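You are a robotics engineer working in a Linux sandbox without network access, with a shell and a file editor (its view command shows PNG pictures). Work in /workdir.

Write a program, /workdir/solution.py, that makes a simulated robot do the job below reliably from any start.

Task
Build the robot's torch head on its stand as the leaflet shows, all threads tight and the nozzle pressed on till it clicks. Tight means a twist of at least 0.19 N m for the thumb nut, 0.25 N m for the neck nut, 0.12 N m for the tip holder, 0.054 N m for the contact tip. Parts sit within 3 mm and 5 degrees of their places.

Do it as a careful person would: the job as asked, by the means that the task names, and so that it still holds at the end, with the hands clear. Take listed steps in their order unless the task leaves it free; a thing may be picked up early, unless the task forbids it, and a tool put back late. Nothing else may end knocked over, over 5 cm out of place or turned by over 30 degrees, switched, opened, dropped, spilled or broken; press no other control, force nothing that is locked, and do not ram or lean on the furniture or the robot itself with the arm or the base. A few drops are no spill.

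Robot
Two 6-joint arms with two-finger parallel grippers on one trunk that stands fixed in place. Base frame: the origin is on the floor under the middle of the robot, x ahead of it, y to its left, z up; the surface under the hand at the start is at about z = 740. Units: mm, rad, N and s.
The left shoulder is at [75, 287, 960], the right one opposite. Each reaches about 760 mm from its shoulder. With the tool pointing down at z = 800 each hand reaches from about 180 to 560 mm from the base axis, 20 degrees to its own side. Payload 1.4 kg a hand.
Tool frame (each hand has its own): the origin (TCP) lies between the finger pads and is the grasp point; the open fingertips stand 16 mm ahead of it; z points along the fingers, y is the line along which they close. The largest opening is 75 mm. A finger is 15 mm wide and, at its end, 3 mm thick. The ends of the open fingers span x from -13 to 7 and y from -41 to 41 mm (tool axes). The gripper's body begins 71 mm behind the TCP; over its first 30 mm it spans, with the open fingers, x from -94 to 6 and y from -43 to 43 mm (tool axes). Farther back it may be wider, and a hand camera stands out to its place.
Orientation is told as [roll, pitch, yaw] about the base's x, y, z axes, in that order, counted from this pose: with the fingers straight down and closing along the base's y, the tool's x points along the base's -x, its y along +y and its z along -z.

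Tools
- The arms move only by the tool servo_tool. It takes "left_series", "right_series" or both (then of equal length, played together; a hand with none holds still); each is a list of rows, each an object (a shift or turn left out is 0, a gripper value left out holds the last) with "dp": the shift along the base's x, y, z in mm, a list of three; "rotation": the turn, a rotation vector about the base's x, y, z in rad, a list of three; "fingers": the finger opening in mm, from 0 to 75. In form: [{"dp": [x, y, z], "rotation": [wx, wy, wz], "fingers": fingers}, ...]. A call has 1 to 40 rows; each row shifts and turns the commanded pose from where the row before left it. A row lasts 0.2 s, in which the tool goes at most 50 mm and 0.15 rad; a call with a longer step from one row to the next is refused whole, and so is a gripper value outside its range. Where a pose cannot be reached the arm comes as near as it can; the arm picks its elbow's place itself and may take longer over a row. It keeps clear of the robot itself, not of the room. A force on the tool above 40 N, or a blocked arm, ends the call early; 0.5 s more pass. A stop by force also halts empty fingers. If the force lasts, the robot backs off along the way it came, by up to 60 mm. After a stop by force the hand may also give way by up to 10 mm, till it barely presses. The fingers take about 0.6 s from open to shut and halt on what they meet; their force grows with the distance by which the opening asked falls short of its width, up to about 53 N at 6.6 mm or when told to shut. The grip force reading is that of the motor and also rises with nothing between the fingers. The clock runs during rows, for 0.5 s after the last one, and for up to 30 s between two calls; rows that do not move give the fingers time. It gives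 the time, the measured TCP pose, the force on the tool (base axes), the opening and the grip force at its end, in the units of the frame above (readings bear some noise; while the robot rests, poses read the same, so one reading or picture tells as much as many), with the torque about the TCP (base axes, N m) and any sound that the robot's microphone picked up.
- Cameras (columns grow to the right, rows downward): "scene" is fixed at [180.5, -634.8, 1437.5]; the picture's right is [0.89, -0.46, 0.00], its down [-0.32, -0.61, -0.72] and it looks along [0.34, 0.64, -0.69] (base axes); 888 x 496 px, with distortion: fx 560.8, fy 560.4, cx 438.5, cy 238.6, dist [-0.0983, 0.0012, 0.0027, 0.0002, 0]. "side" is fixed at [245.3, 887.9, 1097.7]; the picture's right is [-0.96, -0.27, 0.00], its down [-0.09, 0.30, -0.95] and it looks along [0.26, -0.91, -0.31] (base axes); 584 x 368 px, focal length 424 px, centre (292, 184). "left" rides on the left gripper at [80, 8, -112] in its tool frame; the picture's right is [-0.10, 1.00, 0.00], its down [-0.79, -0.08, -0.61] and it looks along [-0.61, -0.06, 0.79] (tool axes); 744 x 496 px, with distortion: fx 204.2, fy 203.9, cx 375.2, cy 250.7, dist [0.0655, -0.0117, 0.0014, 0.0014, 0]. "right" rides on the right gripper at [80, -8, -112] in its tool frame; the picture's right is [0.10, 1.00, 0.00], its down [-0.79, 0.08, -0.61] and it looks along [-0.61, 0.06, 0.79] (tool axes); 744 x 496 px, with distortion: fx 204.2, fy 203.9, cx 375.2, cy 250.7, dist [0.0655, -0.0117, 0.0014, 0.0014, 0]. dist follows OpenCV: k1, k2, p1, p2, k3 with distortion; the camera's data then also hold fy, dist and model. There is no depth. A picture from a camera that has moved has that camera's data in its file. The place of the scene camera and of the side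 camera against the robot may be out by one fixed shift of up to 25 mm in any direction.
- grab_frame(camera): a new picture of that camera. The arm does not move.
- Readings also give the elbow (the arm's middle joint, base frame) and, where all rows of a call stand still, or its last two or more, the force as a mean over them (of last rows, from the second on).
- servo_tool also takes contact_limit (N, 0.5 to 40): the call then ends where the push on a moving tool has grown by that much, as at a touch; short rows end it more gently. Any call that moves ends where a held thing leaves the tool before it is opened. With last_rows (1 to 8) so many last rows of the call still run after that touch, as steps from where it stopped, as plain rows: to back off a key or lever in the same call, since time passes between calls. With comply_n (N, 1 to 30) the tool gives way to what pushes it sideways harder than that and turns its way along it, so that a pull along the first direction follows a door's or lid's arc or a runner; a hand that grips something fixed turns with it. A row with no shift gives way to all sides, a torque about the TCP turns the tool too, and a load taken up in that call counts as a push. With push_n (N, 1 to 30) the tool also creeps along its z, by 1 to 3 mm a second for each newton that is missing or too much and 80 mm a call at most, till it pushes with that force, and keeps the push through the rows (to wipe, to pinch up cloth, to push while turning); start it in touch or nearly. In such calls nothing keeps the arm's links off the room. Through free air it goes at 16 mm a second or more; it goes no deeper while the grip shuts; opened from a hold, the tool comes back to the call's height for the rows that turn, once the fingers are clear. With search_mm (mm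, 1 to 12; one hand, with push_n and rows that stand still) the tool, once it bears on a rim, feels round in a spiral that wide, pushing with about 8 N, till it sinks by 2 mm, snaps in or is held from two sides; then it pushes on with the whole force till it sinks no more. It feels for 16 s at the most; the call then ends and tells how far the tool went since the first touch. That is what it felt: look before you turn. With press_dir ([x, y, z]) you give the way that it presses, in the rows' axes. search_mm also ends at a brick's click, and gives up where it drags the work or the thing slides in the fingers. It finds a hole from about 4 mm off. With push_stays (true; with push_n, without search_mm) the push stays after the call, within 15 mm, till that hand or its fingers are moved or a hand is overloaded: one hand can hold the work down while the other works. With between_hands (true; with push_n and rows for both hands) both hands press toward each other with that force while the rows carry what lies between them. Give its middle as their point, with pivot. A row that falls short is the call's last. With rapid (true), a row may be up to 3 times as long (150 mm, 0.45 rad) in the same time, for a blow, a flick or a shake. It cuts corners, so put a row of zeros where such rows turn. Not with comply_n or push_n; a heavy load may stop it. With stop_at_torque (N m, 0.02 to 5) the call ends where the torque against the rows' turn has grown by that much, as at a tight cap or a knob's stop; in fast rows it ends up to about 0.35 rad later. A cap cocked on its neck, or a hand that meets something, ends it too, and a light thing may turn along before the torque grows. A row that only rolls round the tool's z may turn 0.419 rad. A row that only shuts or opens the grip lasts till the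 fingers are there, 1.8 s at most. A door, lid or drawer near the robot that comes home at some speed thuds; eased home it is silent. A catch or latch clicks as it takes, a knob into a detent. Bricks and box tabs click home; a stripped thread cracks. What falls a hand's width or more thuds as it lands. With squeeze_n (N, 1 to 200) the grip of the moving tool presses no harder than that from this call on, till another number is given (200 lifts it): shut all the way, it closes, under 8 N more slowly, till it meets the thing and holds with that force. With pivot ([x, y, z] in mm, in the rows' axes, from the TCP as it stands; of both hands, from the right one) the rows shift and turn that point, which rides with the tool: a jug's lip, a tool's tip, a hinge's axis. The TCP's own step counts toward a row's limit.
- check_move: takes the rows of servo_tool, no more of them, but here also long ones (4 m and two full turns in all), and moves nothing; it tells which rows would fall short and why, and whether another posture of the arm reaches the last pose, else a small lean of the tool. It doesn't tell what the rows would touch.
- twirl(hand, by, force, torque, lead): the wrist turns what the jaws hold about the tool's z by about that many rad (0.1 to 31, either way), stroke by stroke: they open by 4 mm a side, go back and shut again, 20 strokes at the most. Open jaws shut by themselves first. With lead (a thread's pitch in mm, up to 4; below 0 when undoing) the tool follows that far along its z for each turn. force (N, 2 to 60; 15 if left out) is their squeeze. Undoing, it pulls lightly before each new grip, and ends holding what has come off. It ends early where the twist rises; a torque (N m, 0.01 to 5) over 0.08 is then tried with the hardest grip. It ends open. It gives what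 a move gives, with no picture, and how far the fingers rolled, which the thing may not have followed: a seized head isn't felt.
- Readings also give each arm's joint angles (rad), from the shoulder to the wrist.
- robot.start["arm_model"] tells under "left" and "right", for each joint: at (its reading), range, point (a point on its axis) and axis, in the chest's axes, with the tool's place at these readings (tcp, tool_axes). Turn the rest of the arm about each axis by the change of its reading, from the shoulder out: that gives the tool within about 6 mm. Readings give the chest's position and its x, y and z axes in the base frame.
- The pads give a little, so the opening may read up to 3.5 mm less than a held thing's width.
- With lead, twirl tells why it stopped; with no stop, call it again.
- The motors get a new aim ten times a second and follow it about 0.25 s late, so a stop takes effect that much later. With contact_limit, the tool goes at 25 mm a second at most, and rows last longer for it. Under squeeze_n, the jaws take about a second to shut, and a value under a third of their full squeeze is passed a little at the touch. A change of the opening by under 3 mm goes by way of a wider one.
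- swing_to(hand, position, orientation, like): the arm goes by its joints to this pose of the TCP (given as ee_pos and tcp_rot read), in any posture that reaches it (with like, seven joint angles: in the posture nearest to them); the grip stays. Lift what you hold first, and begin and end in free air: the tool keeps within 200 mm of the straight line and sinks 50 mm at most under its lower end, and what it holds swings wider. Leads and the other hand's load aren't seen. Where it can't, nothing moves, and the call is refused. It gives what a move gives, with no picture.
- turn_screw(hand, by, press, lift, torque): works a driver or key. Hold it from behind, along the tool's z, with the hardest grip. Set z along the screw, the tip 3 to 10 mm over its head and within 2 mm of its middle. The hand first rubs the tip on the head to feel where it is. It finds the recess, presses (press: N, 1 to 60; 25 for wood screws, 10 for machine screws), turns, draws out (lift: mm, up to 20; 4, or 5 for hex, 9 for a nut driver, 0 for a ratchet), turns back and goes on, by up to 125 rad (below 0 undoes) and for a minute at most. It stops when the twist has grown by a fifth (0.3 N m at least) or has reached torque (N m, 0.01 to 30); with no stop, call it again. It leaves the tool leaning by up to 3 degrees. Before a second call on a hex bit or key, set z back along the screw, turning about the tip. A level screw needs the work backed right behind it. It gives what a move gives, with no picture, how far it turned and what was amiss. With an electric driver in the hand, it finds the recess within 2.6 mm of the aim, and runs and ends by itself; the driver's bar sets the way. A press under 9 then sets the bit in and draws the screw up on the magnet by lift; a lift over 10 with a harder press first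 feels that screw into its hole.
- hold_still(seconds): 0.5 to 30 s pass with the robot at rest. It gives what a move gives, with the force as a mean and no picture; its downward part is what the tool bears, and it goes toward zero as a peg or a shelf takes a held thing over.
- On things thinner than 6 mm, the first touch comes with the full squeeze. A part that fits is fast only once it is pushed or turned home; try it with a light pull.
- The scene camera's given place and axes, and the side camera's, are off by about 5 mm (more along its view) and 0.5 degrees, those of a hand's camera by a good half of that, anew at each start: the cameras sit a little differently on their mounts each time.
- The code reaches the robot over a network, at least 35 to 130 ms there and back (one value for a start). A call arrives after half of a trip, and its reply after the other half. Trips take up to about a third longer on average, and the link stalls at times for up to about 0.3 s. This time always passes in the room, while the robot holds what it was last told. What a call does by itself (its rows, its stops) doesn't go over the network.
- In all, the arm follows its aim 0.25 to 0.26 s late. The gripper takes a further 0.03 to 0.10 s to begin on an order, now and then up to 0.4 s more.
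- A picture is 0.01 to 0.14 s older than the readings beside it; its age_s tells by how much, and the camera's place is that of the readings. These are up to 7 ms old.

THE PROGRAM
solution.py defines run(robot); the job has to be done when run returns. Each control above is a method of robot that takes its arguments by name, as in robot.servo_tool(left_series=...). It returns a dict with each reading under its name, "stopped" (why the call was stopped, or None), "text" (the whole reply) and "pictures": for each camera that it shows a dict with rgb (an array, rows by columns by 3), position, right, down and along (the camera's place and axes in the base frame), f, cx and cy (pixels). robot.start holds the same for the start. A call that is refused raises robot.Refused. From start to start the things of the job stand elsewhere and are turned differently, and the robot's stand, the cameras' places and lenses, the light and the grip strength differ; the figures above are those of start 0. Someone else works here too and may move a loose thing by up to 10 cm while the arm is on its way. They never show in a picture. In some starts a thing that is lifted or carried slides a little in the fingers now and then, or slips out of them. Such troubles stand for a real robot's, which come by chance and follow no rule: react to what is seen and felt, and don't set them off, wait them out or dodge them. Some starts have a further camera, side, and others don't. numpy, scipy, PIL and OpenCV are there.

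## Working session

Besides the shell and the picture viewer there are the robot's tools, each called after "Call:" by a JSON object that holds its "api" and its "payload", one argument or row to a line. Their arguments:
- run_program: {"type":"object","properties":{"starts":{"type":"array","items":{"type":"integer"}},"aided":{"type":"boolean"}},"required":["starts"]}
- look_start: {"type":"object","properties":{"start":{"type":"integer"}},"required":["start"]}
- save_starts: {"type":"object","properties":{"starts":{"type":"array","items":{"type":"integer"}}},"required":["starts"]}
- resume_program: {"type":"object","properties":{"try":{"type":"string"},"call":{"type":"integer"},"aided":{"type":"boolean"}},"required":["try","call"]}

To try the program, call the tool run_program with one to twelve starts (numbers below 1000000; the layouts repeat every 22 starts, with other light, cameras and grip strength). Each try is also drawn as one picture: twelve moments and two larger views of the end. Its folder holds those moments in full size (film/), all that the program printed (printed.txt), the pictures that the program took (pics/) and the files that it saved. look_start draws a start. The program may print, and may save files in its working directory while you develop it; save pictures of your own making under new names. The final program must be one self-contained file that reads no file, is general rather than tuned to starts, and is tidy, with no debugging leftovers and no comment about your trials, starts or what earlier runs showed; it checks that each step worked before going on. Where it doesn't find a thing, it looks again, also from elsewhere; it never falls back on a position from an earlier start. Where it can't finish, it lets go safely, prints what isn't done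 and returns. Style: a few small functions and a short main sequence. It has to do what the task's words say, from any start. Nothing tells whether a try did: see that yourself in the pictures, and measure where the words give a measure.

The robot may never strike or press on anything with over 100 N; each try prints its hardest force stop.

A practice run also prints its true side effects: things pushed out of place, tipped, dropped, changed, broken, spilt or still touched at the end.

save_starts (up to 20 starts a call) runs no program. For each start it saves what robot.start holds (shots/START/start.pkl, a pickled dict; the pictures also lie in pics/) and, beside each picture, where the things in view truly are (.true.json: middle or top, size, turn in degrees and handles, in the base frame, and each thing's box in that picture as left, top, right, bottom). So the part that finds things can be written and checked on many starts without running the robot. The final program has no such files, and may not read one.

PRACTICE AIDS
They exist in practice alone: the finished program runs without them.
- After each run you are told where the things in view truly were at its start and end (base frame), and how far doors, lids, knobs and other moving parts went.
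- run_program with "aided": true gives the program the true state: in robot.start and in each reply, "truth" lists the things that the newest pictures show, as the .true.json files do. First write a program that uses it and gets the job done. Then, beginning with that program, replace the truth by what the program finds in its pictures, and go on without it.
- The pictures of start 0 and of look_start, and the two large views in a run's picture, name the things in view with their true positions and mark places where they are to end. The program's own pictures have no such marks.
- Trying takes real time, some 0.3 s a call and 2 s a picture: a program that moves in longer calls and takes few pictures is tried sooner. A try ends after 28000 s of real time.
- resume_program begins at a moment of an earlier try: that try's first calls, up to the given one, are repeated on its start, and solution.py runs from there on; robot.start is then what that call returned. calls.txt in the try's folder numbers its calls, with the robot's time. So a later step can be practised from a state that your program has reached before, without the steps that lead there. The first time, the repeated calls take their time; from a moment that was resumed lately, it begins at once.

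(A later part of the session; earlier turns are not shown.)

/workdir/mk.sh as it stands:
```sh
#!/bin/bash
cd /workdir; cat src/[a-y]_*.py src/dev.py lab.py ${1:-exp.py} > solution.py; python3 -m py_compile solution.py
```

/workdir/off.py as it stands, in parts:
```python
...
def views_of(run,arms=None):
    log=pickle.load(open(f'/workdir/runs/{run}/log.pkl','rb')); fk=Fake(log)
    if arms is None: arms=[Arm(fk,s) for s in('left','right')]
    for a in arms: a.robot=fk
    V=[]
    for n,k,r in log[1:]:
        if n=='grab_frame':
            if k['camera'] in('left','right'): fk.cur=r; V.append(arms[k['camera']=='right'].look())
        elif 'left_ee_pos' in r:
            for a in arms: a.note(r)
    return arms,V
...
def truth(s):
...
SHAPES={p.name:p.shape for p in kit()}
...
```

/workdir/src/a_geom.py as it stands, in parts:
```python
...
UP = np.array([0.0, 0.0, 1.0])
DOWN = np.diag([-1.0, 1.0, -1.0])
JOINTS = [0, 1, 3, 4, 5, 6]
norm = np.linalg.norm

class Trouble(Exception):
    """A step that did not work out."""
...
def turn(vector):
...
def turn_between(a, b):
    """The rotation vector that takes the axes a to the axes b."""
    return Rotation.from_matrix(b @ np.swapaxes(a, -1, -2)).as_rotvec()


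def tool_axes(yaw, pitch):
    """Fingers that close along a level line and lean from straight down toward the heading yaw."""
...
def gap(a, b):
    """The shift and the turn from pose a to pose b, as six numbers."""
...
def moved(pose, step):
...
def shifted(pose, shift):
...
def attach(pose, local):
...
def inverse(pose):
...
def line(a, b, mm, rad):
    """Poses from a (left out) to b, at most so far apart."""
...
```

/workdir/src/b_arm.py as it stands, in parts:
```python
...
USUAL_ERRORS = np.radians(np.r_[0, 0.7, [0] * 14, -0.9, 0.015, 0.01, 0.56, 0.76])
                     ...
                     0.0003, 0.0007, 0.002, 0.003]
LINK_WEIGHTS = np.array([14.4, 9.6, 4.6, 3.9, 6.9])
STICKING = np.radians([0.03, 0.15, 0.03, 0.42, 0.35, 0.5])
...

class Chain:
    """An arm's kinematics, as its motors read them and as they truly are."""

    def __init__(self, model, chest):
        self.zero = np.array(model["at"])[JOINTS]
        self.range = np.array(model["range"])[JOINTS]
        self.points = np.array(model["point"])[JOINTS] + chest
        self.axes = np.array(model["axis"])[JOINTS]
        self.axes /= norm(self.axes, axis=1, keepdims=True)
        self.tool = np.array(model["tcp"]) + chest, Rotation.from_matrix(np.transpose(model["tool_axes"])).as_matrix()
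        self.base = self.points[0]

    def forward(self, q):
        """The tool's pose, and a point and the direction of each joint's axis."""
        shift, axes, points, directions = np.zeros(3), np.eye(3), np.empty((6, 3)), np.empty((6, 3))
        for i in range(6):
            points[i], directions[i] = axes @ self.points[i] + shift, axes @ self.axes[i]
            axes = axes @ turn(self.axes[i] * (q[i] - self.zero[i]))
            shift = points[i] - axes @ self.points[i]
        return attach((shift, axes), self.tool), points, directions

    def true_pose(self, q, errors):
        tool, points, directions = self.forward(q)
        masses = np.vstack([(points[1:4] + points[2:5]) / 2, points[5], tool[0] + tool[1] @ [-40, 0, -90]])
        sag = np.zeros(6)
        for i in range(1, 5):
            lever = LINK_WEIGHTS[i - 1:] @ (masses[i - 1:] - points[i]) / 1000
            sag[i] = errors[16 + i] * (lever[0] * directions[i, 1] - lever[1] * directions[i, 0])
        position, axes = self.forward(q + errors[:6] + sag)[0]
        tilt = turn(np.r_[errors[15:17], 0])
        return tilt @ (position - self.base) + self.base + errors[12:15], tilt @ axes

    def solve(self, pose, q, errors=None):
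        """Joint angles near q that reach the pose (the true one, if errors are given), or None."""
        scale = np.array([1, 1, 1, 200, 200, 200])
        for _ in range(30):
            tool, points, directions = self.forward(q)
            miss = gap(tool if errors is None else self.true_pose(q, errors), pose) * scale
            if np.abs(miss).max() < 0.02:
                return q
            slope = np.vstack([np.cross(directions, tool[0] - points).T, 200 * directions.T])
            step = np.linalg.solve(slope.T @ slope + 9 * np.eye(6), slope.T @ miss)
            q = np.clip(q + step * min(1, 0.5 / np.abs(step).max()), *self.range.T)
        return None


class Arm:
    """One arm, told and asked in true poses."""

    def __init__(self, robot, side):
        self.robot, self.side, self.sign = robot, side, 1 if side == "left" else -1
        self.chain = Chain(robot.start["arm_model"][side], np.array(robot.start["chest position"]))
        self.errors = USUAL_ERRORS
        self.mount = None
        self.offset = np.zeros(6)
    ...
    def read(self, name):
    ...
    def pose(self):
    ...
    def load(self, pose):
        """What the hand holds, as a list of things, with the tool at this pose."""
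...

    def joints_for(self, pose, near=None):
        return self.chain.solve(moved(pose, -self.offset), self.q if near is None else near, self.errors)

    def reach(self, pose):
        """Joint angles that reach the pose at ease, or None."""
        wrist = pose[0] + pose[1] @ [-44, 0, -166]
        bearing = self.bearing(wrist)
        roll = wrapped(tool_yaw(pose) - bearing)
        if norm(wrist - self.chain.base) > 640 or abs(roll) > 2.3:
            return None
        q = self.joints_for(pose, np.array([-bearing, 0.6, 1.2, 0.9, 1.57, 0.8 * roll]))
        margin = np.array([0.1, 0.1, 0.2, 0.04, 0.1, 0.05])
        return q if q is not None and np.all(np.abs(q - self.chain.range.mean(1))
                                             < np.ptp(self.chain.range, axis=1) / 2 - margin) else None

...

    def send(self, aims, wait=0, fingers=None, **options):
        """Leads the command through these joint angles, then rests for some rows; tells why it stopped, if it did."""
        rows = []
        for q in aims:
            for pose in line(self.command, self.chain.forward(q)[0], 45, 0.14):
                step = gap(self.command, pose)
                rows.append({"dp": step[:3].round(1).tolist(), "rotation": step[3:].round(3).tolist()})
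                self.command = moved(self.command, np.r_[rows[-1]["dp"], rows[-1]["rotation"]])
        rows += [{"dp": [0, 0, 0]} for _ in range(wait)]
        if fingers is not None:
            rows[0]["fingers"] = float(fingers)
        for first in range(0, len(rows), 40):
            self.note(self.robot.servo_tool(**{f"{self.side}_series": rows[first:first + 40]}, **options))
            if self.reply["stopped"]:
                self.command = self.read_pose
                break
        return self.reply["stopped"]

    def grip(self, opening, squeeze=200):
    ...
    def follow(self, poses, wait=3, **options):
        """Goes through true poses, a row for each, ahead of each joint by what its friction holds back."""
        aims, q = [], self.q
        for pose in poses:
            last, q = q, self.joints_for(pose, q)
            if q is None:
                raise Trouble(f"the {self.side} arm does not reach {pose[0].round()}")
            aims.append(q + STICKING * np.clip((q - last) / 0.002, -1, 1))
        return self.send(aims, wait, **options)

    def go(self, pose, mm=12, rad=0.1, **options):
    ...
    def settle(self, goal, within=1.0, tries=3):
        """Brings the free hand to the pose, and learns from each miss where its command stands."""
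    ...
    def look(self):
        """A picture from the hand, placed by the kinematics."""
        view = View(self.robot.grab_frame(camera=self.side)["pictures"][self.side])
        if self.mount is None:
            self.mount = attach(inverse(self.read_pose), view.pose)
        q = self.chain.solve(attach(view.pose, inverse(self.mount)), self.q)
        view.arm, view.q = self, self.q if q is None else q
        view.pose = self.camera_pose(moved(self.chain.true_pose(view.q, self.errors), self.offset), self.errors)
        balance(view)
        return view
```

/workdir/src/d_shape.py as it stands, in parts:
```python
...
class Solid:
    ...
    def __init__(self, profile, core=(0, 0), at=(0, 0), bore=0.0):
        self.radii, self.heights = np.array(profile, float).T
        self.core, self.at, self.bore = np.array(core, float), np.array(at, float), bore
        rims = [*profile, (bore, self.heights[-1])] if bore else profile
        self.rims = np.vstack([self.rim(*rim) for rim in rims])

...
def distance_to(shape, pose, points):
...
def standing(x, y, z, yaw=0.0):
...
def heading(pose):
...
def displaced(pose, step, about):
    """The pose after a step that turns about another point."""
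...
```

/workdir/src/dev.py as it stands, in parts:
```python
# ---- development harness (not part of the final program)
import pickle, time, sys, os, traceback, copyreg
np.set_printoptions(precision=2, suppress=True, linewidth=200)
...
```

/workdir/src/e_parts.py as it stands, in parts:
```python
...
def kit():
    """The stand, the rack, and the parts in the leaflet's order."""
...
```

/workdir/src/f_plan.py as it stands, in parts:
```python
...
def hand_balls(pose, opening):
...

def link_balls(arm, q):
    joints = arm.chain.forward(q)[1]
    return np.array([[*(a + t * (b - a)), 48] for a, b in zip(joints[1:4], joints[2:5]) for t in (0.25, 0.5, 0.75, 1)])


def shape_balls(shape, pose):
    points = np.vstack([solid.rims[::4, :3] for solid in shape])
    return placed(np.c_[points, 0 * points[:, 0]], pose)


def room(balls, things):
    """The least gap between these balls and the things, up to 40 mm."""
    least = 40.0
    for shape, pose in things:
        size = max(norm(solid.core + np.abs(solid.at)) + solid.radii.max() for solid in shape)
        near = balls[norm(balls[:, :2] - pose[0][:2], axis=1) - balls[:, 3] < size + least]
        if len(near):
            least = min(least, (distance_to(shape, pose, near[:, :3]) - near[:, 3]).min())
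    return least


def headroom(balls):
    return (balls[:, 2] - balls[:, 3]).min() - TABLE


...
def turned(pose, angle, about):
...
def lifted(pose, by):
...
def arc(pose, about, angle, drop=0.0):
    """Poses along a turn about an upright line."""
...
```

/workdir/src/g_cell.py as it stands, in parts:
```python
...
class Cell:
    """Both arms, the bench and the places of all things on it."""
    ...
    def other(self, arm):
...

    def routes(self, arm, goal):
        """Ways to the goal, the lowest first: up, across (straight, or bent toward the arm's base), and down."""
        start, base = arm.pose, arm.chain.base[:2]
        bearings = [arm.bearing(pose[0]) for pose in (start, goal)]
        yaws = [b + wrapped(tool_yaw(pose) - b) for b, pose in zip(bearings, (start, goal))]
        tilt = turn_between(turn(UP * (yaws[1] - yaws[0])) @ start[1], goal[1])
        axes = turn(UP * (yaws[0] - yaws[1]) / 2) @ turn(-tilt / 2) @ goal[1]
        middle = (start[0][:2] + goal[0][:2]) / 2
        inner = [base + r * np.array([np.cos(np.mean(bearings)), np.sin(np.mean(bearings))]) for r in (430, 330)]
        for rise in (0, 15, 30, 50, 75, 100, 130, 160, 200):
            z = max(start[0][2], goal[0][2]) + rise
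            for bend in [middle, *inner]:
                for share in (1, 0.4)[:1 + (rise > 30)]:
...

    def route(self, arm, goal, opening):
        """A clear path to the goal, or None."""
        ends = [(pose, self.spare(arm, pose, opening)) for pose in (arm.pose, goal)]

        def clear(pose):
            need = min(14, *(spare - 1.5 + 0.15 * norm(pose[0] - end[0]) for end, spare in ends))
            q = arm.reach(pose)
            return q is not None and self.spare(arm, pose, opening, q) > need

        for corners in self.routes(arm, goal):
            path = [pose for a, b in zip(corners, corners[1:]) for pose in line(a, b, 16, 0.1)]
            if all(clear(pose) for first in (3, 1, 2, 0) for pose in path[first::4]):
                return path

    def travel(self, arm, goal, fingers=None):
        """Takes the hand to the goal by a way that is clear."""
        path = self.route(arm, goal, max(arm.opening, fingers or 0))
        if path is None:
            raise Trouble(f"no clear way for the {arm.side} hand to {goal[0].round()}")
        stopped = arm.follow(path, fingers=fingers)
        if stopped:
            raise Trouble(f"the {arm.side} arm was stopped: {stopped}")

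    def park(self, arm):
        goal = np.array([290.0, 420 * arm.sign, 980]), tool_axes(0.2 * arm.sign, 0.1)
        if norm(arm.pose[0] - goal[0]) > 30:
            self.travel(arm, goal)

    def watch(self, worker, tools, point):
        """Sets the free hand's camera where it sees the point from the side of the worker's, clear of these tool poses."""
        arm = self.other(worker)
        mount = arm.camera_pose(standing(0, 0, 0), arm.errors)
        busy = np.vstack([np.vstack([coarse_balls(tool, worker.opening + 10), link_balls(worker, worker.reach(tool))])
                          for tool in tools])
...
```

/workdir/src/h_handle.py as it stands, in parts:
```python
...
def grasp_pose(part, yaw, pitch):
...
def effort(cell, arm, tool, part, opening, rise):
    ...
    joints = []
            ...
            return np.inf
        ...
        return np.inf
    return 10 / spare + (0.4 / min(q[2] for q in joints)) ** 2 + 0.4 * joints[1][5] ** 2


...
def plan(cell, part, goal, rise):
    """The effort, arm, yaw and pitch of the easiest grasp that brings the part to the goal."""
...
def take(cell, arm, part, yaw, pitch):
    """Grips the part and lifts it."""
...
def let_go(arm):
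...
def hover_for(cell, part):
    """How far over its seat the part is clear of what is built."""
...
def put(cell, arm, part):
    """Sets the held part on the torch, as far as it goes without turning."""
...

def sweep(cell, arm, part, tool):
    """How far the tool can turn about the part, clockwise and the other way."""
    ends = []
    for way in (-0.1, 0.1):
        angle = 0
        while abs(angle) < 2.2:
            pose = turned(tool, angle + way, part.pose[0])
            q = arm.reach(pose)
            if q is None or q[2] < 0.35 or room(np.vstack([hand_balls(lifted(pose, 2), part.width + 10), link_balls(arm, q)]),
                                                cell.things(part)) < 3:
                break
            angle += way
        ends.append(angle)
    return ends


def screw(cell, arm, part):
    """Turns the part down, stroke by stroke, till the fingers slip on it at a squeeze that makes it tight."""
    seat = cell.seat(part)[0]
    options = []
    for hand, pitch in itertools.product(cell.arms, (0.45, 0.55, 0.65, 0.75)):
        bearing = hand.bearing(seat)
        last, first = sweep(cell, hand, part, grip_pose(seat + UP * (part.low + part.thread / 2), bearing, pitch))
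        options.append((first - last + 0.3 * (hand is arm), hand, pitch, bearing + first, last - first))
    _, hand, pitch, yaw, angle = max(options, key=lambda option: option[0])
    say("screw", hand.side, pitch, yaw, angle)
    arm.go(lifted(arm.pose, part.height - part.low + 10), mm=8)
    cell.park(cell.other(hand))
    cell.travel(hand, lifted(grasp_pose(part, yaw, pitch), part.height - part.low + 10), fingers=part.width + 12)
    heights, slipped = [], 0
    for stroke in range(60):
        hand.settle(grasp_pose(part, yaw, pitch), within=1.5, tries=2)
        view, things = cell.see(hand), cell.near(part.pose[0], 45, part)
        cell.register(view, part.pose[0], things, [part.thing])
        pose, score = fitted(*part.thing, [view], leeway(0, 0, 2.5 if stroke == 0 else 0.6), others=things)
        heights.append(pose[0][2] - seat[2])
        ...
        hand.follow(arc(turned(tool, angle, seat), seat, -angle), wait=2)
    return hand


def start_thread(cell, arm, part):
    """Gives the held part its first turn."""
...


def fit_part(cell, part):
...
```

```bash
cd /workdir && python3 - <<'EOF'
s=open('src/a_geom.py').read()
s=s.replace("return Rotation.from_matrix(b @ np.swapaxes(a, -1, -2)).as_rotvec()","""m = b @ a.T
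    sine = np.array([m[2, 1] - m[1, 2], m[0, 2] - m[2, 0], m[1, 0] - m[0, 1]]) / 2
    size = np.sqrt(sine @ sine) + 1e-12
    return sine * (np.arctan2(size, (m.trace() - 1) / 2) / size)""")
open('src/a_geom.py','w').write(s)
s=open('src/b_arm.py').read()
a=s.index('    def solve(self'); b=s.index('class Arm')
s=s[:a]+'''    def solve(self, pose, q, errors=None, within=0.02):
        """Joint angles near q that reach the pose (the true one, if errors are given), or None."""
        scale, least = np.array([1, 1, 1, 200, 200, 200]), np.inf
        for attempt in range(30):
            tool, points, directions = self.forward(q)
            miss = gap(tool if errors is None else self.true_pose(q, errors), pose) * scale
            if norm(miss) < within:
                return q
            if attempt > 4 and norm(miss) > 0.97 * least:
                return None
            slope, least = np.vstack([np.cross(directions, tool[0] - points).T, 200 * directions.T]), norm(miss)
            step = np.linalg.solve(slope.T @ slope + 9 * np.eye(6), slope.T @ miss)
            q = np.clip(q + step * min(1, 0.5 / np.abs(step).max()), *self.range.T)


'''+s[b:]
s=s.replace('''    def joints_for(self, pose, near=None):
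        return self.chain.solve(moved(pose, -self.offset), self.q if near is None else near, self.errors)
''','''    def joints_for(self, pose, near, within=0.05):
        return self.chain.solve(moved(pose, -self.offset), near, self.errors, within)
''')
s=s.replace("q = self.joints_for(pose, np.array([-bearing, 0.6, 1.2, 0.9, 1.57, 0.8 * roll]))","q = self.joints_for(pose, np.array([-bearing, 0.6, 1.2, 0.9, 1.57, 0.8 * roll]), 1.0)")
open('src/b_arm.py','w').write(s)
EOF
cat > dry.py <<'EOF'
"""kinematic dry run of the planner: dry.py layouts..."""
exec(open('off.py').read())
def say(*a):
    if os.environ.get('V'): print('   ',*[round(float(x),2) if isinstance(x,(float,np.floating)) else x for x in a])
def note(*a,**k): pass
def state(*a): pass
def extra(r): return []
ROWS=[0]
def send(s,aims,wait=0,fingers=None,**k):
    if aims: s.q=aims[-1]
    ROWS[0]+=len(aims)+wait
    if fingers is not None: s.reply=dict(s.reply); s.reply[s.side+'_opening']=fingers if fingers else s.W
Arm.send=send; STICKING*=0; Arm.settle=lambda s,g,**k:s.go(g)
def spot(cell,arm,part,*a,**k): arm.W=part.width-1
Cell.gauge=lambda *a,**k:0.6
def lower(cell,arm,watcher,goal,*a,**k): arm.go(attach(goal,inverse(arm.held)))
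def strokes(cell,hand,part,*a,**k): part.pose=cell.seat(part); hand.W=part.width-1
def cell_for(s,jig=0):
    C=load('/tmp/st_s2.pkl')['cell']; C.stand,C.rack,*C.parts=C.all=kit(); rng=np.random.default_rng(s)
    for t in truth(s):
        if t['name'] in SHAPES:
            part=[p for p in C.parts if p.name==t['name'] and p.pose is None][0]
            part.pose=standing(*t['centre'][:2],t['foot_top_z'][0],np.radians(t['yaw']))
    n=C.parts[5].pose[0]
    for k,d in((C.stand,[-80,155]),(C.rack,[0,-60])): k.pose=standing(*(n[:2]+d),740,-np.pi/2)
    return C
if __name__=='__main__':
  for s in map(int,sys.argv[1:]):
    C=cell_for(s); t=time.time(); ROWS[0]=0; out=[]
    for part in C.parts:
        try: fit_part(C,part)
        except Trouble as e:
            out.append(f'{part.name}: {e}'); part.pose=C.seat(part)
            for a in C.arms: a.holds=a.held=None; a.q=a.reach((np.array([290.0,420*a.sign,980]),tool_axes(0.2*a.sign,0.1)))
    print(s,round(time.time()-t),ROWS[0],*out,sep=' | ',flush=True)
EOF
python3 - <<'EOF'
s=open('/workdir/src/h_handle.py').read()
s=s.replace('''    heights, slipped = [], 0
    for stroke''','''    strokes(cell, hand, part, yaw, pitch, angle)
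    return hand


def strokes(cell, hand, part, yaw, pitch, angle):
    seat, heights = cell.seat(part)[0], []
    for stroke''').replace('''wait=2)
    return hand
''','''wait=2)
''')
open('/workdir/src/h_handle.py','w').write(s)
EOF
V=1 python3 -m cProfile -o /tmp/prof dry.py 2 | grep -v "opening\|at grasp\|rests"; python3 -c "
import pstats; pstats.Stats('/tmp/prof').sort_stats('cumtime').print_stats(28)" | tail -32 | cut -c1-140
```

```text
    plan insulating plate left 2.94 5.03 0.45
    watcher [ 415.06 -104.63  782.11] -0.4 worker -1.57
    plan torch body left 1.44 -0.89 0.55
    watcher [605.4  -32.52 839.55] 0.8 worker 0.14
    plan thumb nut left 1.79 0.36 0.45
    watcher [ 434.76 -130.67  809.54] -0.55 worker -1.19
    screw right 0.45 1.71 -1.8
    plan thumb nut left 1.52 -0.29 0.65
    watcher [535.64 -14.64 839.54] 0.05 worker -0.77
    screw left 0.45 0.06 -2.3
    plan rubber boot left 1.44 0.15 0.55
    plan torch neck right 1.18 0.62 0.65
    watcher [557.57 156.46 837.42] -0.25 worker 0.62
    plan neck nut right 1.56 0.11 0.65
    watcher [572.72 145.17 868.02] -0.4 worker 0.64
    screw left 0.45 1.07 -3.2
    plan wire liner right 3.26 0.26 0.65
    watcher [540.9  165.36 907.42] -0.1 worker 0.72
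    plan insulator sleeve right 1.45 0.34 0.65
    watcher [535.79 165.87 869.13] -0.1 worker 0.62
    plan tip holder right 1.88 0.72 0.65
    watcher [540.9  165.36 917.42] -0.1 worker 0.7
    screw left 0.45 0.77 -2.6
    plan gas diffuser left 2.39 0.13 0.35
    plan contact tip right 2.72 0.16 0.65
    watcher [540.9  165.36 932.02] -0.1 worker 0.61
    screw left 0.75 0.77 -2.6
    plan gas nozzle left 1.5 -0.81 0.55
    watcher [538.65 -83.26 931.55] 0.2 worker -0.54
2 | 113 | 2007 | thumb nut: no clear way for the left hand to [290. 420. 980.] | thumb nut: the left arm does not reach [494. 106. 835.] | rubber boot: no clear way for the left hand to [634. 385. 799.] | neck nut: no clear way for the right hand to [ 290. -420.  980.] | tip holder: the right arm does not reach [483.  52. 942.] | gas diffuser: no clear way for the left hand to [558. 101. 781.] | contact tip: the right arm does not reach [483.  51. 970.]

   ncalls  tottime  percall  cumtime  percall filename:lineno(function)
    405/1    0.013    0.000  114.636  114.636 {built-in method builtins.exec}
        1    0.001    0.001  114.636  114.636 dry.py:1(<module>)
       13    0.001    0.000  113.358    8.720 /workdir/src/h_handle.py:211(fit_part)
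     9554    0.130    0.000   71.647    0.007 /workdir/src/b_arm.py:100(joints_for)
     9554    5.008    0.001   71.087    0.007 /workdir/src/b_arm.py:46(solve)
     8577    0.587    0.000   66.657    0.008 /workdir/src/b_arm.py:103(reach)
     3451    0.142    0.000   53.546    0.016 /workdir/src/h_handle.py:9(effort)
       13    0.014    0.001   52.731    4.056 /workdir/src/h_handle.py:38(plan)
   159488   22.035    0.000   39.139    0.000 /workdir/src/b_arm.py:26(forward)
117716/68756    0.275    0.000   35.401    0.001 {built-in method builtins.sorted}
    50988    5.919    0.000   35.261    0.001 /workdir/src/b_arm.py:35(true_pose)
     2736    0.043    0.000   35.227    0.013 /workdir/src/h_handle.py:44(<genexpr>)
       48    0.039    0.001   29.047    0.605 /workdir/src/g_cell.py:62(route)
       11    0.011    0.001   28.357    2.578 /workdir/src/h_handle.py:127(put)
      299    0.004    0.000   27.843    0.093 {built-in method builtins.all}
     2349    0.014    0.000   27.839    0.012 /workdir/src/g_cell.py:73(<genexpr>)
     2088    0.057    0.000   27.825    0.013 /workdir/src/g_cell.py:66(clear)
       37    0.002    0.000   27.779    0.751 /workdir/src/g_cell.py:76(travel)
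87495/72339    0.165    0.000   24.243    0.000 {built-in method builtins.min}
     4894    3.445    0.001   21.260    0.004 /workdir/src/f_plan.py:49(room)
      223    0.013    0.000   18.984    0.085 /workdir/src/h_handle.py:23(placing)
     1146    0.022    0.000   18.774    0.016 /workdir/src/h_handle.py:27(<genexpr>)
  1121664    1.748    0.000   16.702    0.000 /workdir/src/a_geom.py:27(turn)
       11    0.935    0.085   16.333    1.485 /workdir/src/g_cell.py:90(watch)
    47681    1.312    0.000   15.482    0.000 /workdir/src/d_shape.py:68(distance_to)
  1121664   14.013    0.000   14.013    0.000 {Rodrigues}
       13    0.002    0.000   13.771    1.059 /workdir/src/h_handle.py:65(take)
       45    0.042    0.001   13.577    0.302 /workdir/src/h_handle.py:149(sweep)
```

```bash
cd /workdir && cat > t13.py <<'EOF'
exec(open('off.py').read())
np.set_printoptions(precision=3)
for s in (2,4,9):
  for a in load(f'/tmp/cal{s}.pkl')[0]:
    t,P,D=a.chain.forward(np.array([0,0,np.pi/2,np.pi/2,np.pi/2,0])); print((P-P[0]).ravel(),t[0]-P[0],P[0]); 
print(D,t[1])
for i in range(6):
    q=np.array([0,0,np.pi/2,np.pi/2,np.pi/2,0]); q[i]+=0.1; print(i,gap(t,a.chain.forward(q)[0]))
EOF
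python3 t13.py
```

```text
[  0.      0.      0.     20.025  -0.011  40.9    20.011  -0.052 304.905 265.02   -0.039 364.905 304.476  -0.028 290.89  264.981   0.029 255.603] [220.974  -0.028 124.599] [ 60.  299.9 919.1]
[  0.      0.      0.     20.002   0.077  40.9    20.008   0.039 304.877 264.992   0.084 364.929 304.501  -0.017 290.971 264.941  -0.004 255.624] [220.998   0.021 124.66 ] [  60.  -300.1  919.1]
[  0.      0.      0.     19.967  -0.027  40.9    19.999  -0.011 304.922 265.021  -0.052 364.952 304.522  -0.035 290.873 265.004  -0.015 255.648] [221.024   0.007 124.566] [ 60.1 299.7 919.1]
[  0.      0.      0.     20.014   0.02   40.9    19.962   0.024 304.851 265.004  -0.006 364.859 304.465   0.032 290.93  265.014   0.041 255.556] [220.94    0.039 124.612] [  60.1 -300.3  919.1]
[  0.      0.      0.     19.972  -0.082  40.9    20.043  -0.007 304.893 264.99    0.039 364.895 304.539  -0.001 290.845 265.004   0.029 255.593] [221.002   0.047 124.591] [ 60.1 299.8 919.1]
[  0.      0.      0.     20.037   0.059  40.9    19.989   0.022 304.857 264.928   0.068 364.948 304.43   -0.011 290.888 264.975  -0.016 255.645] [220.991   0.039 124.566] [  60.1 -300.2  919.1]
[[ 0.  0.  1.]
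 [-0.  1.  0.]
 [-0.  1.  0.]
 [-0.  1.  0.]
 [-1. -0. -0.]
 [ 0.  0. -1.]] [[-1. -0.  0.]
 [-0.  1.  0.]
 [-0.  0. -1.]]
0 [-1.108 22.062  0.    -0.     0.     0.1  ]
1 [  7.349   0.    -20.48   -0.      0.1     0.   ]
2 [-19.003  -0.001 -19.166  -0.      0.1     0.   ]
3 [-23.779  -0.001   5.587  -0.      0.1    -0.   ]
4 [  0.001 -16.604   0.826  -0.1    -0.     -0.   ]
5 [ 0.224  4.393  0.     0.     0.    -0.1  ]
```

```bash
cd /workdir && cp -r src /tmp/src_old && python3 - <<'EOF'
s=open('src/b_arm.py').read()
a=s.index('class Chain'); b=s.index('    def send(self')
s=s[:a]+'''class Chain:
    """An arm's kinematics, as its motors read them and as they truly are.

    Its angles are the bearing, the three bends in the arm's plane, the wrist's swing out of it, and the roll.
    """

    def __init__(self, model, chest):
        joints = [0, 1, 3, 4, 5, 6]
        self.base = np.array(model["point"][0]) + chest
        q = self.solve((np.array(model["tcp"]) + chest, np.transpose(model["tool_axes"])))
        signs = np.sign(np.sum(np.array(model["axis"])[joints] * self.forward(q)[2], axis=1))
        self.range = np.sort((np.array(model["range"]).T - model["at"])[:, joints] * signs + q, axis=0)

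    def forward(self, q):
        """The tool's pose; the places of shoulder, elbow, forearm's end and wrist; the joints' axes."""
        slopes, swung = np.cumsum(q[1:4]), turn(UP * q[0])
        places = self.base + np.cumsum([SHOULDER, *(LINKS * [np.sin(slopes), 0 * slopes, np.cos(slopes)]).T], 0) @ swung.T
        bent = swung @ turn([0, slopes[2] - np.pi, 0])
        axes = bent @ turn([q[4], 0, 0]) @ turn(UP * q[5]) @ DOWN
        return (places[3] - axes @ WRIST, axes), places, np.array([UP, *[swung[:, 1]] * 3, bent[:, 0], -axes[:, 2]])

    def solve(self, pose):
        """The angles that reach the pose, or None."""
        wrist = pose[0] + pose[1] @ WRIST - self.base
        bearing = np.arctan2(wrist[1], wrist[0])
        m = turn(-UP * bearing) @ pose[1] @ DOWN
        slope = np.arctan2(m[0, 2], m[2, 2]) + np.pi
        out = np.hypot(*wrist[:2]) - SHOULDER[0] - LINKS[2] * np.sin(slope)
        up = wrist[2] - SHOULDER[2] - LINKS[2] * np.cos(slope)
        cosine = (out ** 2 + up ** 2 - LINKS[:2] @ LINKS[:2]) / (2 * LINKS[0] * LINKS[1])
        if abs(cosine) > 1.0005:
            return None
        elbow = np.arccos(np.clip(cosine, -1, 1))
        lean = np.arctan2(out, up) - np.arctan2(LINKS[1] * np.sin(elbow), LINKS[0] + LINKS[1] * np.cos(elbow))
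        return np.array([bearing, lean, elbow, slope - lean - elbow, -np.arcsin(m[1, 2]), np.arctan2(m[1, 0], m[1, 1])])

    def bending(self, q, errors):
        """By how much the joints truly stand off their readings."""
        tool, places, axes = self.forward(q)
        masses = np.vstack([(places[:3] + places[1:]) / 2, tool[0] + [[-44, 0, -130], [-40, 0, -90]] @ tool[1].T])
        levers = np.array([LINK_WEIGHTS[i:] @ (masses[i:] - places[i]) for i in range(4)]) / 1000
        return errors[:6] + np.r_[0, errors[17:] * (levers[:, 0] * axes[1:5, 1] - levers[:, 1] * axes[1:5, 0]), 0]

    def true_pose(self, q, errors):
        return displaced(self.forward(q + self.bending(q, errors))[0], np.r_[errors[12:17], 0], self.base)

    def true_solve(self, pose, errors):
        q = self.solve(displaced(shifted(pose, -errors[12:15]), np.r_[0, 0, 0, -errors[15:17], 0], self.base))
        return None if q is None else q - self.bending(q - errors[:6], errors)


class Arm:
    """One arm, told and asked in true poses."""

    def __init__(self, robot, side):
        self.robot, self.side, self.sign = robot, side, 1 if side == "left" else -1
        self.chain = Chain(robot.start["arm_model"][side], np.array(robot.start["chest position"]))
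        self.errors, self.offset = USUAL_ERRORS, np.zeros(6)
        self.mount = self.holds = self.held = None
        self.note(robot.start)
        self.command = self.read_pose

    def note(self, reply):
        self.reply = reply
        self.read_pose = self.read("ee_pos"), Rotation.from_euler("xyz", self.read("tcp_rot")).as_matrix() @ DOWN
        self.q = self.chain.solve(self.read_pose)

    def read(self, name):
        return np.array(self.reply[f"{self.side}_{name}"], float)

    @property
    def pose(self):
        return self.pose_at(self.q)

    @property
    def opening(self):
        return float(self.read("opening"))

    def pose_at(self, q):
        return moved(self.chain.true_pose(q, self.errors), self.offset)

    def bearing(self, point):
        return np.arctan2(point[1] - self.chain.base[1], point[0] - self.chain.base[0])

    def load(self, pose):
        """What the hand holds, as a list of things, with the tool at this pose."""
        return [] if self.holds is None else [(self.holds.shape, attach(pose, self.held))]

    def reach(self, pose, margin=1.0):
        """The angles that reach the pose at ease, or None."""
        q = self.chain.true_solve(moved(pose, -self.offset), self.errors)
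        spare = margin * np.array([0.1, 0.1, 0.2, 0.07, 0.1, 0.08])
        if q is not None and q[2] > 0.25 * margin and np.all((self.chain.range[0] + spare < q) & (q < self.chain.range[1] - spare)):
            return q

    def camera_pose(self, tool, errors):
        return attach(tool, (self.mount[0] + errors[6:9], turn(errors[9:12]) @ self.mount[1]))

    def trust(self, view):
        """Takes the view's pose as the truth about the hand."""
        tool = attach(view.pose, inverse(self.camera_pose(standing(0, 0, 0), self.errors)))
        self.offset = gap(self.chain.true_pose(self.q, self.errors), tool)

'''+s[b:]
s=s.replace("last, q = q, self.joints_for(pose, q)","last, q = q, self.reach(pose, 0)")
s=s.replace('''        q = self.chain.solve(attach(view.pose, inverse(self.mount)), self.q)
        view.arm, view.q = self, self.q if q is None else q
        view.pose = self.camera_pose(moved(self.chain.true_pose(view.q, self.errors), self.offset), self.errors)
''','''        view.arm, view.q = self, self.chain.solve(attach(view.pose, inverse(self.mount)))
        view.pose = self.camera_pose(self.pose_at(view.q), self.errors)
''')
s=s.replace("LINK_WEIGHTS =","SHOULDER, WRIST = np.array([20, 0, 40.9]), np.array([-44, 0, -166.3])\nLINKS = np.array([264.0, 252.24, 74.0])\nLINK_WEIGHTS =")
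open('src/b_arm.py','w').write(s)
s=open('src/a_geom.py').read()
s=s.replace("JOINTS = [0, 1, 3, 4, 5, 6]\n","")
open('src/a_geom.py','w').write(s)
s=open('src/f_plan.py').read()
a=s.index('def link_balls'); b=s.index('def shape_balls')
s=s[:a]+'''def link_balls(arm, q):
    places = arm.chain.forward(q)[1]
    along = places[:3] + np.array([0.25, 0.5, 0.75, 1])[:, None, None] * np.diff(places, axis=0)
    return np.c_[along.reshape(-1, 3), np.full(12, 48)]


'''+s[b:]
a=s.index('def room('); b=s.index('def headroom')
s=s[:a]+'''def room(balls, things):
    """The least gap between these balls and the things, up to 25 mm."""
    least = 25.0
    for shape, pose in things:
        size, top = np.max([solid.extent for solid in shape], axis=0)
        away = balls[:, :3] - pose[0]
        near = balls[np.maximum(np.hypot(away[:, 0], away[:, 1]) - size, away[:, 2] - top) - balls[:, 3] < least]
        if len(near):
            least = min(least, (distance_to(shape, pose, near[:, :3]) - near[:, 3]).min())
    return least


'''+s[b:]
open('src/f_plan.py','w').write(s)
s=open('src/d_shape.py').read()
s=s.replace("        rims = [*profile,","        self.extent = norm(self.core + np.abs(self.at)) + self.radii.max(), self.heights[-1]\n        rims = [*profile,")
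open('src/d_shape.py','w').write(s)
s=open('src/g_cell.py').read()
a=s.index('    def routes('); b=s.index('    def travel(')
s=s[:a]+'''    def route(self, arm, goal, opening):
        """The lowest clear path to the goal, or None: up, across by the joints (or past a raised, drawn-in pose), down."""
        ends = [(pose, self.spare(arm, pose, opening)) for pose in (arm.pose, goal)]
        joints = [arm.q, arm.reach(goal, 0)]
        if joints[1] is None:
            return None
        bearing, pitch = (joints[0][0] + joints[1][0]) / 2, np.arccos(-goal[1][2, 2])

        def clear(pose):
            need = min(14, *(spare - 1.5 + 0.15 * norm(pose[0] - end[0]) for end, spare in ends))
            q = arm.reach(pose, 0)
            return q is not None and self.spare(arm, pose, opening, q) > need

        def raised(pose, z):
            tops = [lifted(pose, by) for by in np.arange(z - pose[0][2], 0, -10)]
            return next((top for top in tops if arm.reach(top, 0.7) is not None), pose)

        for rise, radius in itertools.product((0, 15, 35, 60, 90, 130, 180, 230), (0, 430, 350, 520)):
            z = max(end[0][2] for end, _ in ends) + rise
            up, down = (raised(end, z - 0.5 * rise * bool(radius)) for end, _ in ends)
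            via = np.r_[arm.chain.base[:2] + radius * np.array([np.cos(bearing), np.sin(bearing)]), z], tool_axes(bearing, pitch)
            corners = [arm.reach(pose, 0) for pose in ([up, via, down] if radius else [up, down])]
            if any(q is None for q in corners):
                continue
            path = line(arm.pose, up, 12, 0.1)
            for a, b in zip(corners, corners[1:]):
                count = int(np.abs((b - a) * [30, 25, 20, 11, 10, 9]).max()) + 1
                path += [arm.pose_at(q) for q in np.linspace(a, b, count + 1)[1:]]
            path += line(down, goal, 12, 0.1)
            if all(clear(pose) for first in (3, 1, 2, 0) for pose in path[first::4]):
                return path

'''+s[b:]
s=s.replace("goal = np.array([290.0, 420 * arm.sign, 980]), tool_axes(0.2 * arm.sign, 0.1)","goal = np.array([230.0, 530 * arm.sign, 990]), tool_axes(0.9 * arm.sign, 0.1)")
open('src/g_cell.py','w').write(s)
s=open('src/h_handle.py').read()
s=s.replace("(0.4 / min(q[2] for q in joints)) ** 2","(0.35 / min(q[2] for q in joints)) ** 2")
a=s.index('def sweep('); b=s.index('def strokes(')
s=s[:a]+'''def sweep(cell, arm, part, tool):
    """The widest run of turns about the part that the tool can make, as its clockwise and its other end."""
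    angles, things, free = np.arange(-2.2, 2.25, 0.1), cell.near(part.pose[0], 250, part), []
    for angle in angles:
        pose = turned(tool, angle, part.pose[0])
        q = arm.reach(pose)
        free.append(q is not None and room(np.vstack([hand_balls(lifted(pose, 2), part.width + 9), link_balls(arm, q)]), things) > 2)
    runs, count = ndimage.label(free)
    return max((angles[runs == i + 1][[0, -1]] for i in range(count)), key=np.ptp, default=np.zeros(2))


def screw(cell, arm, part):
    """Turns the part down, stroke by stroke, till the fingers slip on it at a squeeze that makes it tight."""
    seat, rise = cell.seat(part)[0], part.height - part.low + 10
    options = []
    for hand, pitch in itertools.product(cell.arms, (0.35, 0.5, 0.65, 0.8)):
        last, first = hand.bearing(seat) + sweep(cell, hand, part, grasp_pose(part, hand.bearing(seat), pitch))
        if hand.reach(lifted(grasp_pose(part, (first + last) / 2, pitch), rise)) is not None:
            options.append((first - last + 0.3 * (hand is arm) - 0.5 * abs(pitch - 0.55), hand, pitch, first, last))
    _, hand, pitch, first, last = max(options, key=lambda option: option[0])
    say("screw", hand.side, pitch, first, last - first)
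    tool = grasp_pose(part, (first + last) / 2, pitch)
    cell.park(cell.other(hand))
    cell.travel(hand, lifted(tool, rise), fingers=part.width + 16)
    spot(cell, hand, part, 0, 2.5)
    hand.settle(grasp_pose(part, (first + last) / 2, pitch))
    hand.grip(part.width + 10)
    hand.follow(arc(tool, seat, (first - last) / 2))
    strokes(cell, hand, part, first, pitch, last - first)
    hand.follow(arc(grasp_pose(part, first, pitch), seat, (last - first) / 2))
    hand.go(lifted(hand.pose, rise), mm=8)
    return hand


'''+s[b:]
a=s.index('def start_thread(')
s=s[:a]+'''def start_thread(cell, arm):
    """Gives the held part its first turn, lets it go and turns back."""
    tool, part = arm.pose, arm.holds
    part.pose = attach(tool, arm.held)
    axis, angle = part.pose[0], min(0, sweep(cell, arm, part, tool)[0])
    arm.grip(0, squeeze=32)
    arm.follow(arc(lifted(tool, -2), axis, angle), wait=1)
    let_go(arm)
    arm.follow(arc(turned(tool, angle, axis), axis, -angle))


def fit_part(cell, part):
    cost, arm, yaw, pitch = plan(cell, part, cell.seat(part), hover_for(cell, part))
    if arm is None:
        raise Trouble(f"no grasp for the {part.name}")
    say("plan", part.name, arm.side, cost, yaw, pitch)
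    take(cell, arm, part, yaw, pitch)
    watcher = put(cell, arm, part)
    if part.thread:
        cell.park(watcher)
        start_thread(cell, arm)
    else:
        let_go(arm)
    seat = cell.seat(part)
    part.pose = standing(*seat[0][:2], part.pose[0][2], heading(part.pose))
    arm.go(lifted(arm.pose, part.height - part.low + 10), mm=8)
    if part.thread:
        arm = screw(cell, arm, part)
    spot(cell, arm, part, 0.5, 1.0)
    say("rests", gap(seat, part.pose))
    if not part.period:
        part.pose = standing(*seat[0][:2], part.pose[0][2])
'''
open('src/h_handle.py','w').write(s)
s=open('dry.py').read()
s=s.replace("np.array([290.0,420*a.sign,980]),tool_axes(0.2*a.sign,0.1)","np.array([230.0,530*a.sign,990]),tool_axes(0.9*a.sign,0.1)")
open('dry.py','w').write(s)
s=open('cal.py').read()
s=s[:s.index("    for a in arms:\n        W=")]
open('cal.py','w').write(s)
EOF
(python3 cal.py 2 4 6 9 & python3 cal.py 14 16 19 25; wait) ; python3 mkstate.py 2 4 6; python3 - <<'EOF'
exec(open('/workdir/off.py').read())
for a in load('/tmp/st_s2.pkl')['cell'].arms:
    print(a.chain.range, a.q, gap(a.chain.forward(a.q)[0],a.read_pose), a.reach(a.pose)-a.q)
EOF
```

```text
14 20 41.3
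   [ 1.4  0.6  0.3 -2.9  0.6  1.6] [ 1.  -0.2 -0.9] [ 0.3 -0.2 -0. ] [0.5 2.4 4.8] [ 0.09 -0.85  0.01  0.02  0.55  0.78]
   [ 1.3  0.5 -1.8 -4.7  0.3 -2.1] [-1.2  2.1  1.3] [ 0.1  0.1 -0. ] [-0.5 -2.4 -1.7] [-0.13 -0.63  0.02 -0.02  0.53  0.8 ]
16 20 38.4
   [-2.   0.8 -1.7 -4.3  0.5 -0.8] [-3.1 -1.8  4.4] [-0.  -0.2  0. ] [-0.7 -0.8 -1.7] [-0.13 -0.8   0.02 -0.03  0.52  0.73]
   [-1.7  1.3 -0.3 -1.  -1.9  2.6] [-3.3  1.1  3. ] [-0.1 -0.  -0. ] [0.7 0.8 2. ] [ 0.12 -1.37  0.01  0.02  0.62  0.76]
19 20 37.2
   [-2.3  0.8 -0.8 -4.1  0.2 -0.3] [ 1.9 -1.5 -1.2] [0.  0.1 0. ] [-0.9 -0.9  0.6] [-0.21 -0.96  0.02  0.    0.53  0.8 ]
   [-1.9  0.4  0.1  0.2 -0.7  3.7] [1.2 0.9 1.7] [-0.3 -0.2 -0.1] [0.9 0.9 1.2] [ 0.01 -0.7   0.01  0.    0.63  0.81]
25 20 31.8
   [-0.1  0.6  0.3  0.5  0.   1.2] [-0.9  0.7  5.7] [ 0.1 -0.1 -0. ] [-0.1  3.   0.1] [-0.   -1.01  0.02  0.02  0.6   0.77]
   [-0.5  0.4 -0.1  1.4  1.6 -4.7] [ 4.8 -0.7 -4.6] [-0.  -0.2  0.1] [ 0.1 -3.  -1. ] [-0.07 -0.73  0.02  0.01  0.63  0.8 ]
2 20 41.7
   [-0.5  0.7 -0.4 -1.3  1.3  1.8] [ 2.9 -2.2 -0.3] [-0.1  0.2  0. ] [-0.2 -0.7  0.7] [ 0.03 -0.9   0.01  0.    0.59  0.78]
   [-0.4  0.9 -0.1 -0.9  0.4 -0.7] [ 2.6 -0.6 -1.4] [-0.1 -0.1  0. ] [0.2 0.7 0.2] [ 0.   -1.23  0.01  0.    0.64  0.77]
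4 20 38.5
   [ 1.1  0.9 -0.5  3.7  1.8 -1.2] [ 1.4  1.4 -0.1] [-0.2  0.1 -0. ] [ 0.5  0.2 -1.8] [ 0.06 -0.94  0.01  0.    0.63  0.8 ]
   [ 1.5  0.6 -0.  -1.6  0.9  1.1] [-0.9 -1.   4.6] [-0.2  0.1  0. ] [-0.5 -0.2  1.9] [ 0.05 -0.81  0.02  0.    0.56  0.81]
6 20 36.9
   [ 1.5  1.1 -0.1  2.2 -0.5 -1.9] [ 0.1  0.7 -0.6] [-0.1  0.1  0. ] [ 0.7  1.2 -0.9] [-0.01 -1.38  0.01  0.02  0.58  0.79]
   [ 1.9  0.3 -0.2 -1.8 -1.6 -2.9] [1.8 2.5 1.1] [-0.1  0.  -0. ] [-0.7 -1.2  0.8] [ 0.16 -0.76  0.02  0.01  0.59  0.8 ]
9 20 33.6
   [-0.8  1.2 -0.1  1.9  0.9 -2.9] [-5.1  2.1  5.6] [-0.4  0.  -0. ] [-0.2 -0.2  1.1] [-0.08 -1.33  0.01  0.    0.58  0.8 ]
   [-0.2  0.9 -0.8  4.5 -1.4  0.3] [ 2.2 -0.5 -0.6] [-0.1 -0.2  0. ] [ 0.2  0.2 -1.1] [ 0.09 -0.66  0.02 -0.    0.63  0.78]
[[-3.02 -1.54 -0.21 -1.3  -1.54 -2.06]
 [ 2.58  2.06  2.81  1.78  1.54  2.06]] [ 0.7   0.14  1.42  1.57  0.   -0.2 ] [-0. -0.  0. -0.  0. -0.] [-0. -0.  0.  0. -0.  0.]
[[-2.58 -1.54 -0.21 -1.3  -1.54 -2.06]
 [ 3.02  2.06  2.81  1.78  1.54  2.06]] [-0.7   0.15  1.42  1.57 -0.    0.2 ] [ 0. -0.  0. -0. -0. -0.] [ 0. -0.  0.  0.  0.  0.]
```

```bash
cd /workdir && export OMP_NUM_THREADS=1 OPENBLAS_NUM_THREADS=1; V=1 python3 -m cProfile -o /tmp/prof dry.py 2 | grep -v "opening\|at grasp\|rests"; python3 -c "
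import pstats; pstats.Stats('/tmp/prof').sort_stats('cumtime').print_stats(22)" | tail -25 | cut -c1-140; (python3 dry.py $(seq 0 10) & python3 dry.py $(seq 11 21); wait) | sort -n
```

```text
    plan insulating plate right 2.78 1.88 0.75
    watcher [490.03 159.57 782.9 ] 0.5 worker 1.57
    plan torch body left 1.6 -0.89 0.55
    watcher [605.15 -32.68 839.5 ] 0.8 worker 0.14
    plan thumb nut left 1.99 0.36 0.45
    watcher [ 434.55 -130.51  809.52] -0.55 worker -1.19
    screw right 0.35 2.01 -2.3
    plan thumb nut left 1.7 -0.54 0.65
    watcher [454.67 -37.33 809.52] -0.4 worker -0.72
    screw left 0.35 0.26 -2.5
    plan rubber boot left 1.62 0.15 0.65
    watcher [580.67 -33.47 855.4 ] 0.5 worker -0.59
    plan torch neck right 1.2 0.62 0.65
    watcher [540.66 165.15 838.05] -0.1 worker 0.62
    plan neck nut right 1.73 0.11 0.65
    watcher [572.42 145.02 868.65] -0.4 worker 0.64
    screw left 0.35 1.17 -3.4
    plan wire liner right 3.3 0.26 0.65
    watcher [522.88 171.43 908.05] 0.05 worker 0.72
    plan insulator sleeve right 1.62 0.34 0.65
    watcher [540.66 165.15 897.05] -0.1 worker 0.62
    plan tip holder right 1.9 0.72 0.65
    watcher [522.88 171.43 918.05] 0.05 worker 0.7
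    screw left 0.5 0.77 -2.6
    plan gas diffuser left 2.54 0.13 0.35
    watcher [533.3  -84.31 904.62] 0.2 worker -0.5
    plan contact tip right 2.76 0.16 0.65
    watcher [540.66 165.15 932.65] -0.1 worker 0.61
    screw left 0.8 0.77 -2.6
    plan gas nozzle left 1.68 -0.81 0.65
    watcher [567.19 -46.09 931.5 ] 0.35 worker -0.54
2 | 34 | 3839
   ncalls  tottime  percall  cumtime  percall filename:lineno(function)
    405/1    0.008    0.000   35.047   35.047 {built-in method builtins.exec}
        1    0.000    0.000   35.047   35.047 dry.py:1(<module>)
       13    0.001    0.000   34.295    2.638 /workdir/src/h_handle.py:215(fit_part)
       13    0.011    0.001   15.126    1.164 /workdir/src/h_handle.py:127(put)
       63    0.022    0.000   14.019    0.223 /workdir/src/g_cell.py:46(route)
       50    0.002    0.000   12.441    0.249 /workdir/src/g_cell.py:78(travel)
      157    0.006    0.000   11.795    0.075 {built-in method builtins.all}
     3374    0.015    0.000   11.789    0.003 /workdir/src/g_cell.py:75(<genexpr>)
     3255    0.058    0.000   11.775    0.004 /workdir/src/g_cell.py:54(clear)
       13    0.814    0.063   10.809    0.831 /workdir/src/g_cell.py:92(watch)
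     3404    0.149    0.000    9.888    0.003 /workdir/src/g_cell.py:36(spare)
     6559    4.401    0.001    8.501    0.001 /workdir/src/f_plan.py:50(room)
       13    0.010    0.001    7.309    0.562 /workdir/src/h_handle.py:38(plan)
    14682    0.318    0.000    7.292    0.000 /workdir/src/b_arm.py:104(reach)
33177/30218    0.065    0.000    7.121    0.000 {built-in method builtins.min}
    34481    0.564    0.000    7.095    0.000 /workdir/src/d_shape.py:69(distance_to)
     3449    0.083    0.000    7.064    0.002 /workdir/src/h_handle.py:9(effort)
    14682    0.223    0.000    6.356    0.000 /workdir/src/b_arm.py:62(true_solve)
    40006    2.508    0.000    5.877    0.000 /workdir/src/b_arm.py:29(forward)
    94071    3.461    0.000    5.654    0.000 /workdir/src/d_shape.py:43(distance)
       13    0.002    0.000    5.394    0.415 /workdir/src/h_handle.py:65(take)
    19638    1.235    0.000    5.183    0.000 /workdir/src/b_arm.py:52(bending)


0 | 42 | 3501
11 | 37 | 3708
12 | 34 | 3757
13 | 29 | 3778
14 | 32 | 3566 | insulating plate: no grasp for the insulating plate
15 | 49 | 3242 | insulator sleeve: no clear way for the left hand to [230. 530. 990.]
16 | 49 | 2731 | thumb nut: no grasp for the thumb nut | gas diffuser: no clear way for the right hand to [569. -69. 781.]
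17 | 24 | 3273 | insulating plate: no grasp for the insulating plate
18 | 22 | 3835
19 | 22 | 3630
20 | 24 | 3205 | insulating plate: no grasp for the insulating plate
21 | 27 | 3784Traceback (most recent call last):
  File "/workdir/dry.py", line 31, in <module>
    try: fit_part(C,part)
         ~~~~~~~~^^^^^^^^
  File "/workdir/src/h_handle.py", line 216, in fit_part
    cost, arm, yaw, pitch = plan(cell, part, cell.seat(part), hover_for(cell, part))
                            ~~~~^^^^^^^^^^^^^^^^^^^^^^^^^^^^^^^^^^^^^^^^^^^^^^^^^^^^
  File "/workdir/src/h_handle.py", line 43, in plan
    else arm.bearing(part.pose[0]) + np.arange(-1.5, 1.6, 0.25))
                     ~~~~~~~~~^^^
TypeError: 'NoneType' object is not subscriptable
```

```bash
cd /workdir && sed -i 's/^import pickle, time, sys, os, traceback, copyreg/import pickle, time, sys, os, traceback, copyreg\ncv2.setNumThreads(1)/' src/dev.py && ./mk.sh; env | grep -i thread
```

```text
(no output)
```

Call:
{"api": "resume_program", "payload": {
  "try": "007_start2",
  "call": 44
}}

```text
start 2: the program ran to its end; ended at 220 s after 77 calls; force stops 0; side effects: none; picture: runs/028_start2/film.png
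truly, at the start (base frame, mm): insulating plate middle [276.0, 270.0, 745.0], turned 108.0 degrees; torch body middle [542.0, 234.0, 766.0], turned 31.0 degrees; rubber boot middle [641.0, 386.0, 755.0], turned 47.0 degrees; torch neck middle [570.0, -105.0, 808.0], turned -90.0 degrees; wire liner middle [570.0, -165.0, 768.0], turned -90.0 degrees; insulator sleeve middle [421.0, -171.0, 747.0], turned -28.0 degrees; gas diffuser middle [563.0, 102.0, 746.0], turned -148.0 degrees; thumb nut middle [582.0, 495.0, 749.0], turned -35.0 degrees; thumb nut middle [391.0, 100.0, 749.0], turned 23.0 degrees; neck nut middle [493.0, -252.0, 749.0], turned 111.0 degrees; tip holder middle [492.0, -79.0, 758.0], turned 58.0 degrees; contact tip middle [570.0, -220.0, 791.0], turned -90.0 degrees; gas nozzle middle [368.0, -26.0, 777.0], turned 160.0 degrees
truly, at the end (base frame, mm): insulating plate middle [490.0, 51.0, 773.0], turned 90.0 degrees; torch body middle [490.0, 50.0, 804.0], turned 90.0 degrees; rubber boot middle [641.0, 386.0, 755.0], turned 47.0 degrees; torch neck middle [570.0, -105.0, 808.0], turned -90.0 degrees; wire liner middle [570.0, -165.0, 768.0], turned -90.0 degrees; insulator sleeve middle [421.0, -171.0, 747.0], turned -28.0 degrees; gas diffuser middle [563.0, 102.0, 746.0], turned -148.0 degrees; thumb nut middle [582.0, 495.0, 749.0], turned -35.0 degrees; thumb nut middle [391.0, 100.0, 749.0], turned 23.0 degrees; neck nut middle [493.0, -252.0, 749.0], turned 111.0 degrees; tip holder middle [492.0, -79.0, 758.0], turned 58.0 degrees; contact tip middle [570.0, -220.0, 791.0], turned -90.0 degrees; gas nozzle middle [368.0, -26.0, 777.0], turned 160.0 degrees; leaflet middle [806.0, 17.0, 873.0], turned -86.0 degrees
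Traceback (most recent call last):
  File "solution.py", line 1232, in run
    fit_part(C,C.parts[i]); keep(i+1)
    ~~~~~~~~^^^^^^^^^^^^^^
  File "solution.py", line 1151, in fit_part
    take(cell, arm, part, yaw, pitch)
    ~~~~^^^^^^^^^^^^^^^^^^^^^^^^^^^^^
  File "solution.py", line 999, in take
    cell.park(cell.other(arm))
    ~~~~~~~~~^^^^^^^^^^^^^^^^^
  File "solution.py", line 876, in park
    self.travel(arm, goal)
    ~~~~~~~~~~~^^^^^^^^^^^
  File "solution.py", line 868, in travel
    raise Trouble(f"no clear way for the {arm.side} hand to {goal[0].round()}")
<run_path>.Trouble: no clear way for the right hand to [ 230. -530.  990.]

   44     1 plan insulating plate right 2.82 1.89 0.75
   86    89 rests [0.42 0.26 0.31 0.   0.   3.14]
   86    89 state 1 calls 86
   86    89 plan torch body left 1.6 -0.89 0.55
  121   154 rests [-0.   -0.73  0.43  0.    0.    3.14]
  121   154 state 2 calls 121
  121   154 plan thumb nut left 2.1 0.35 0.45
  121   155 state x calls 121
```

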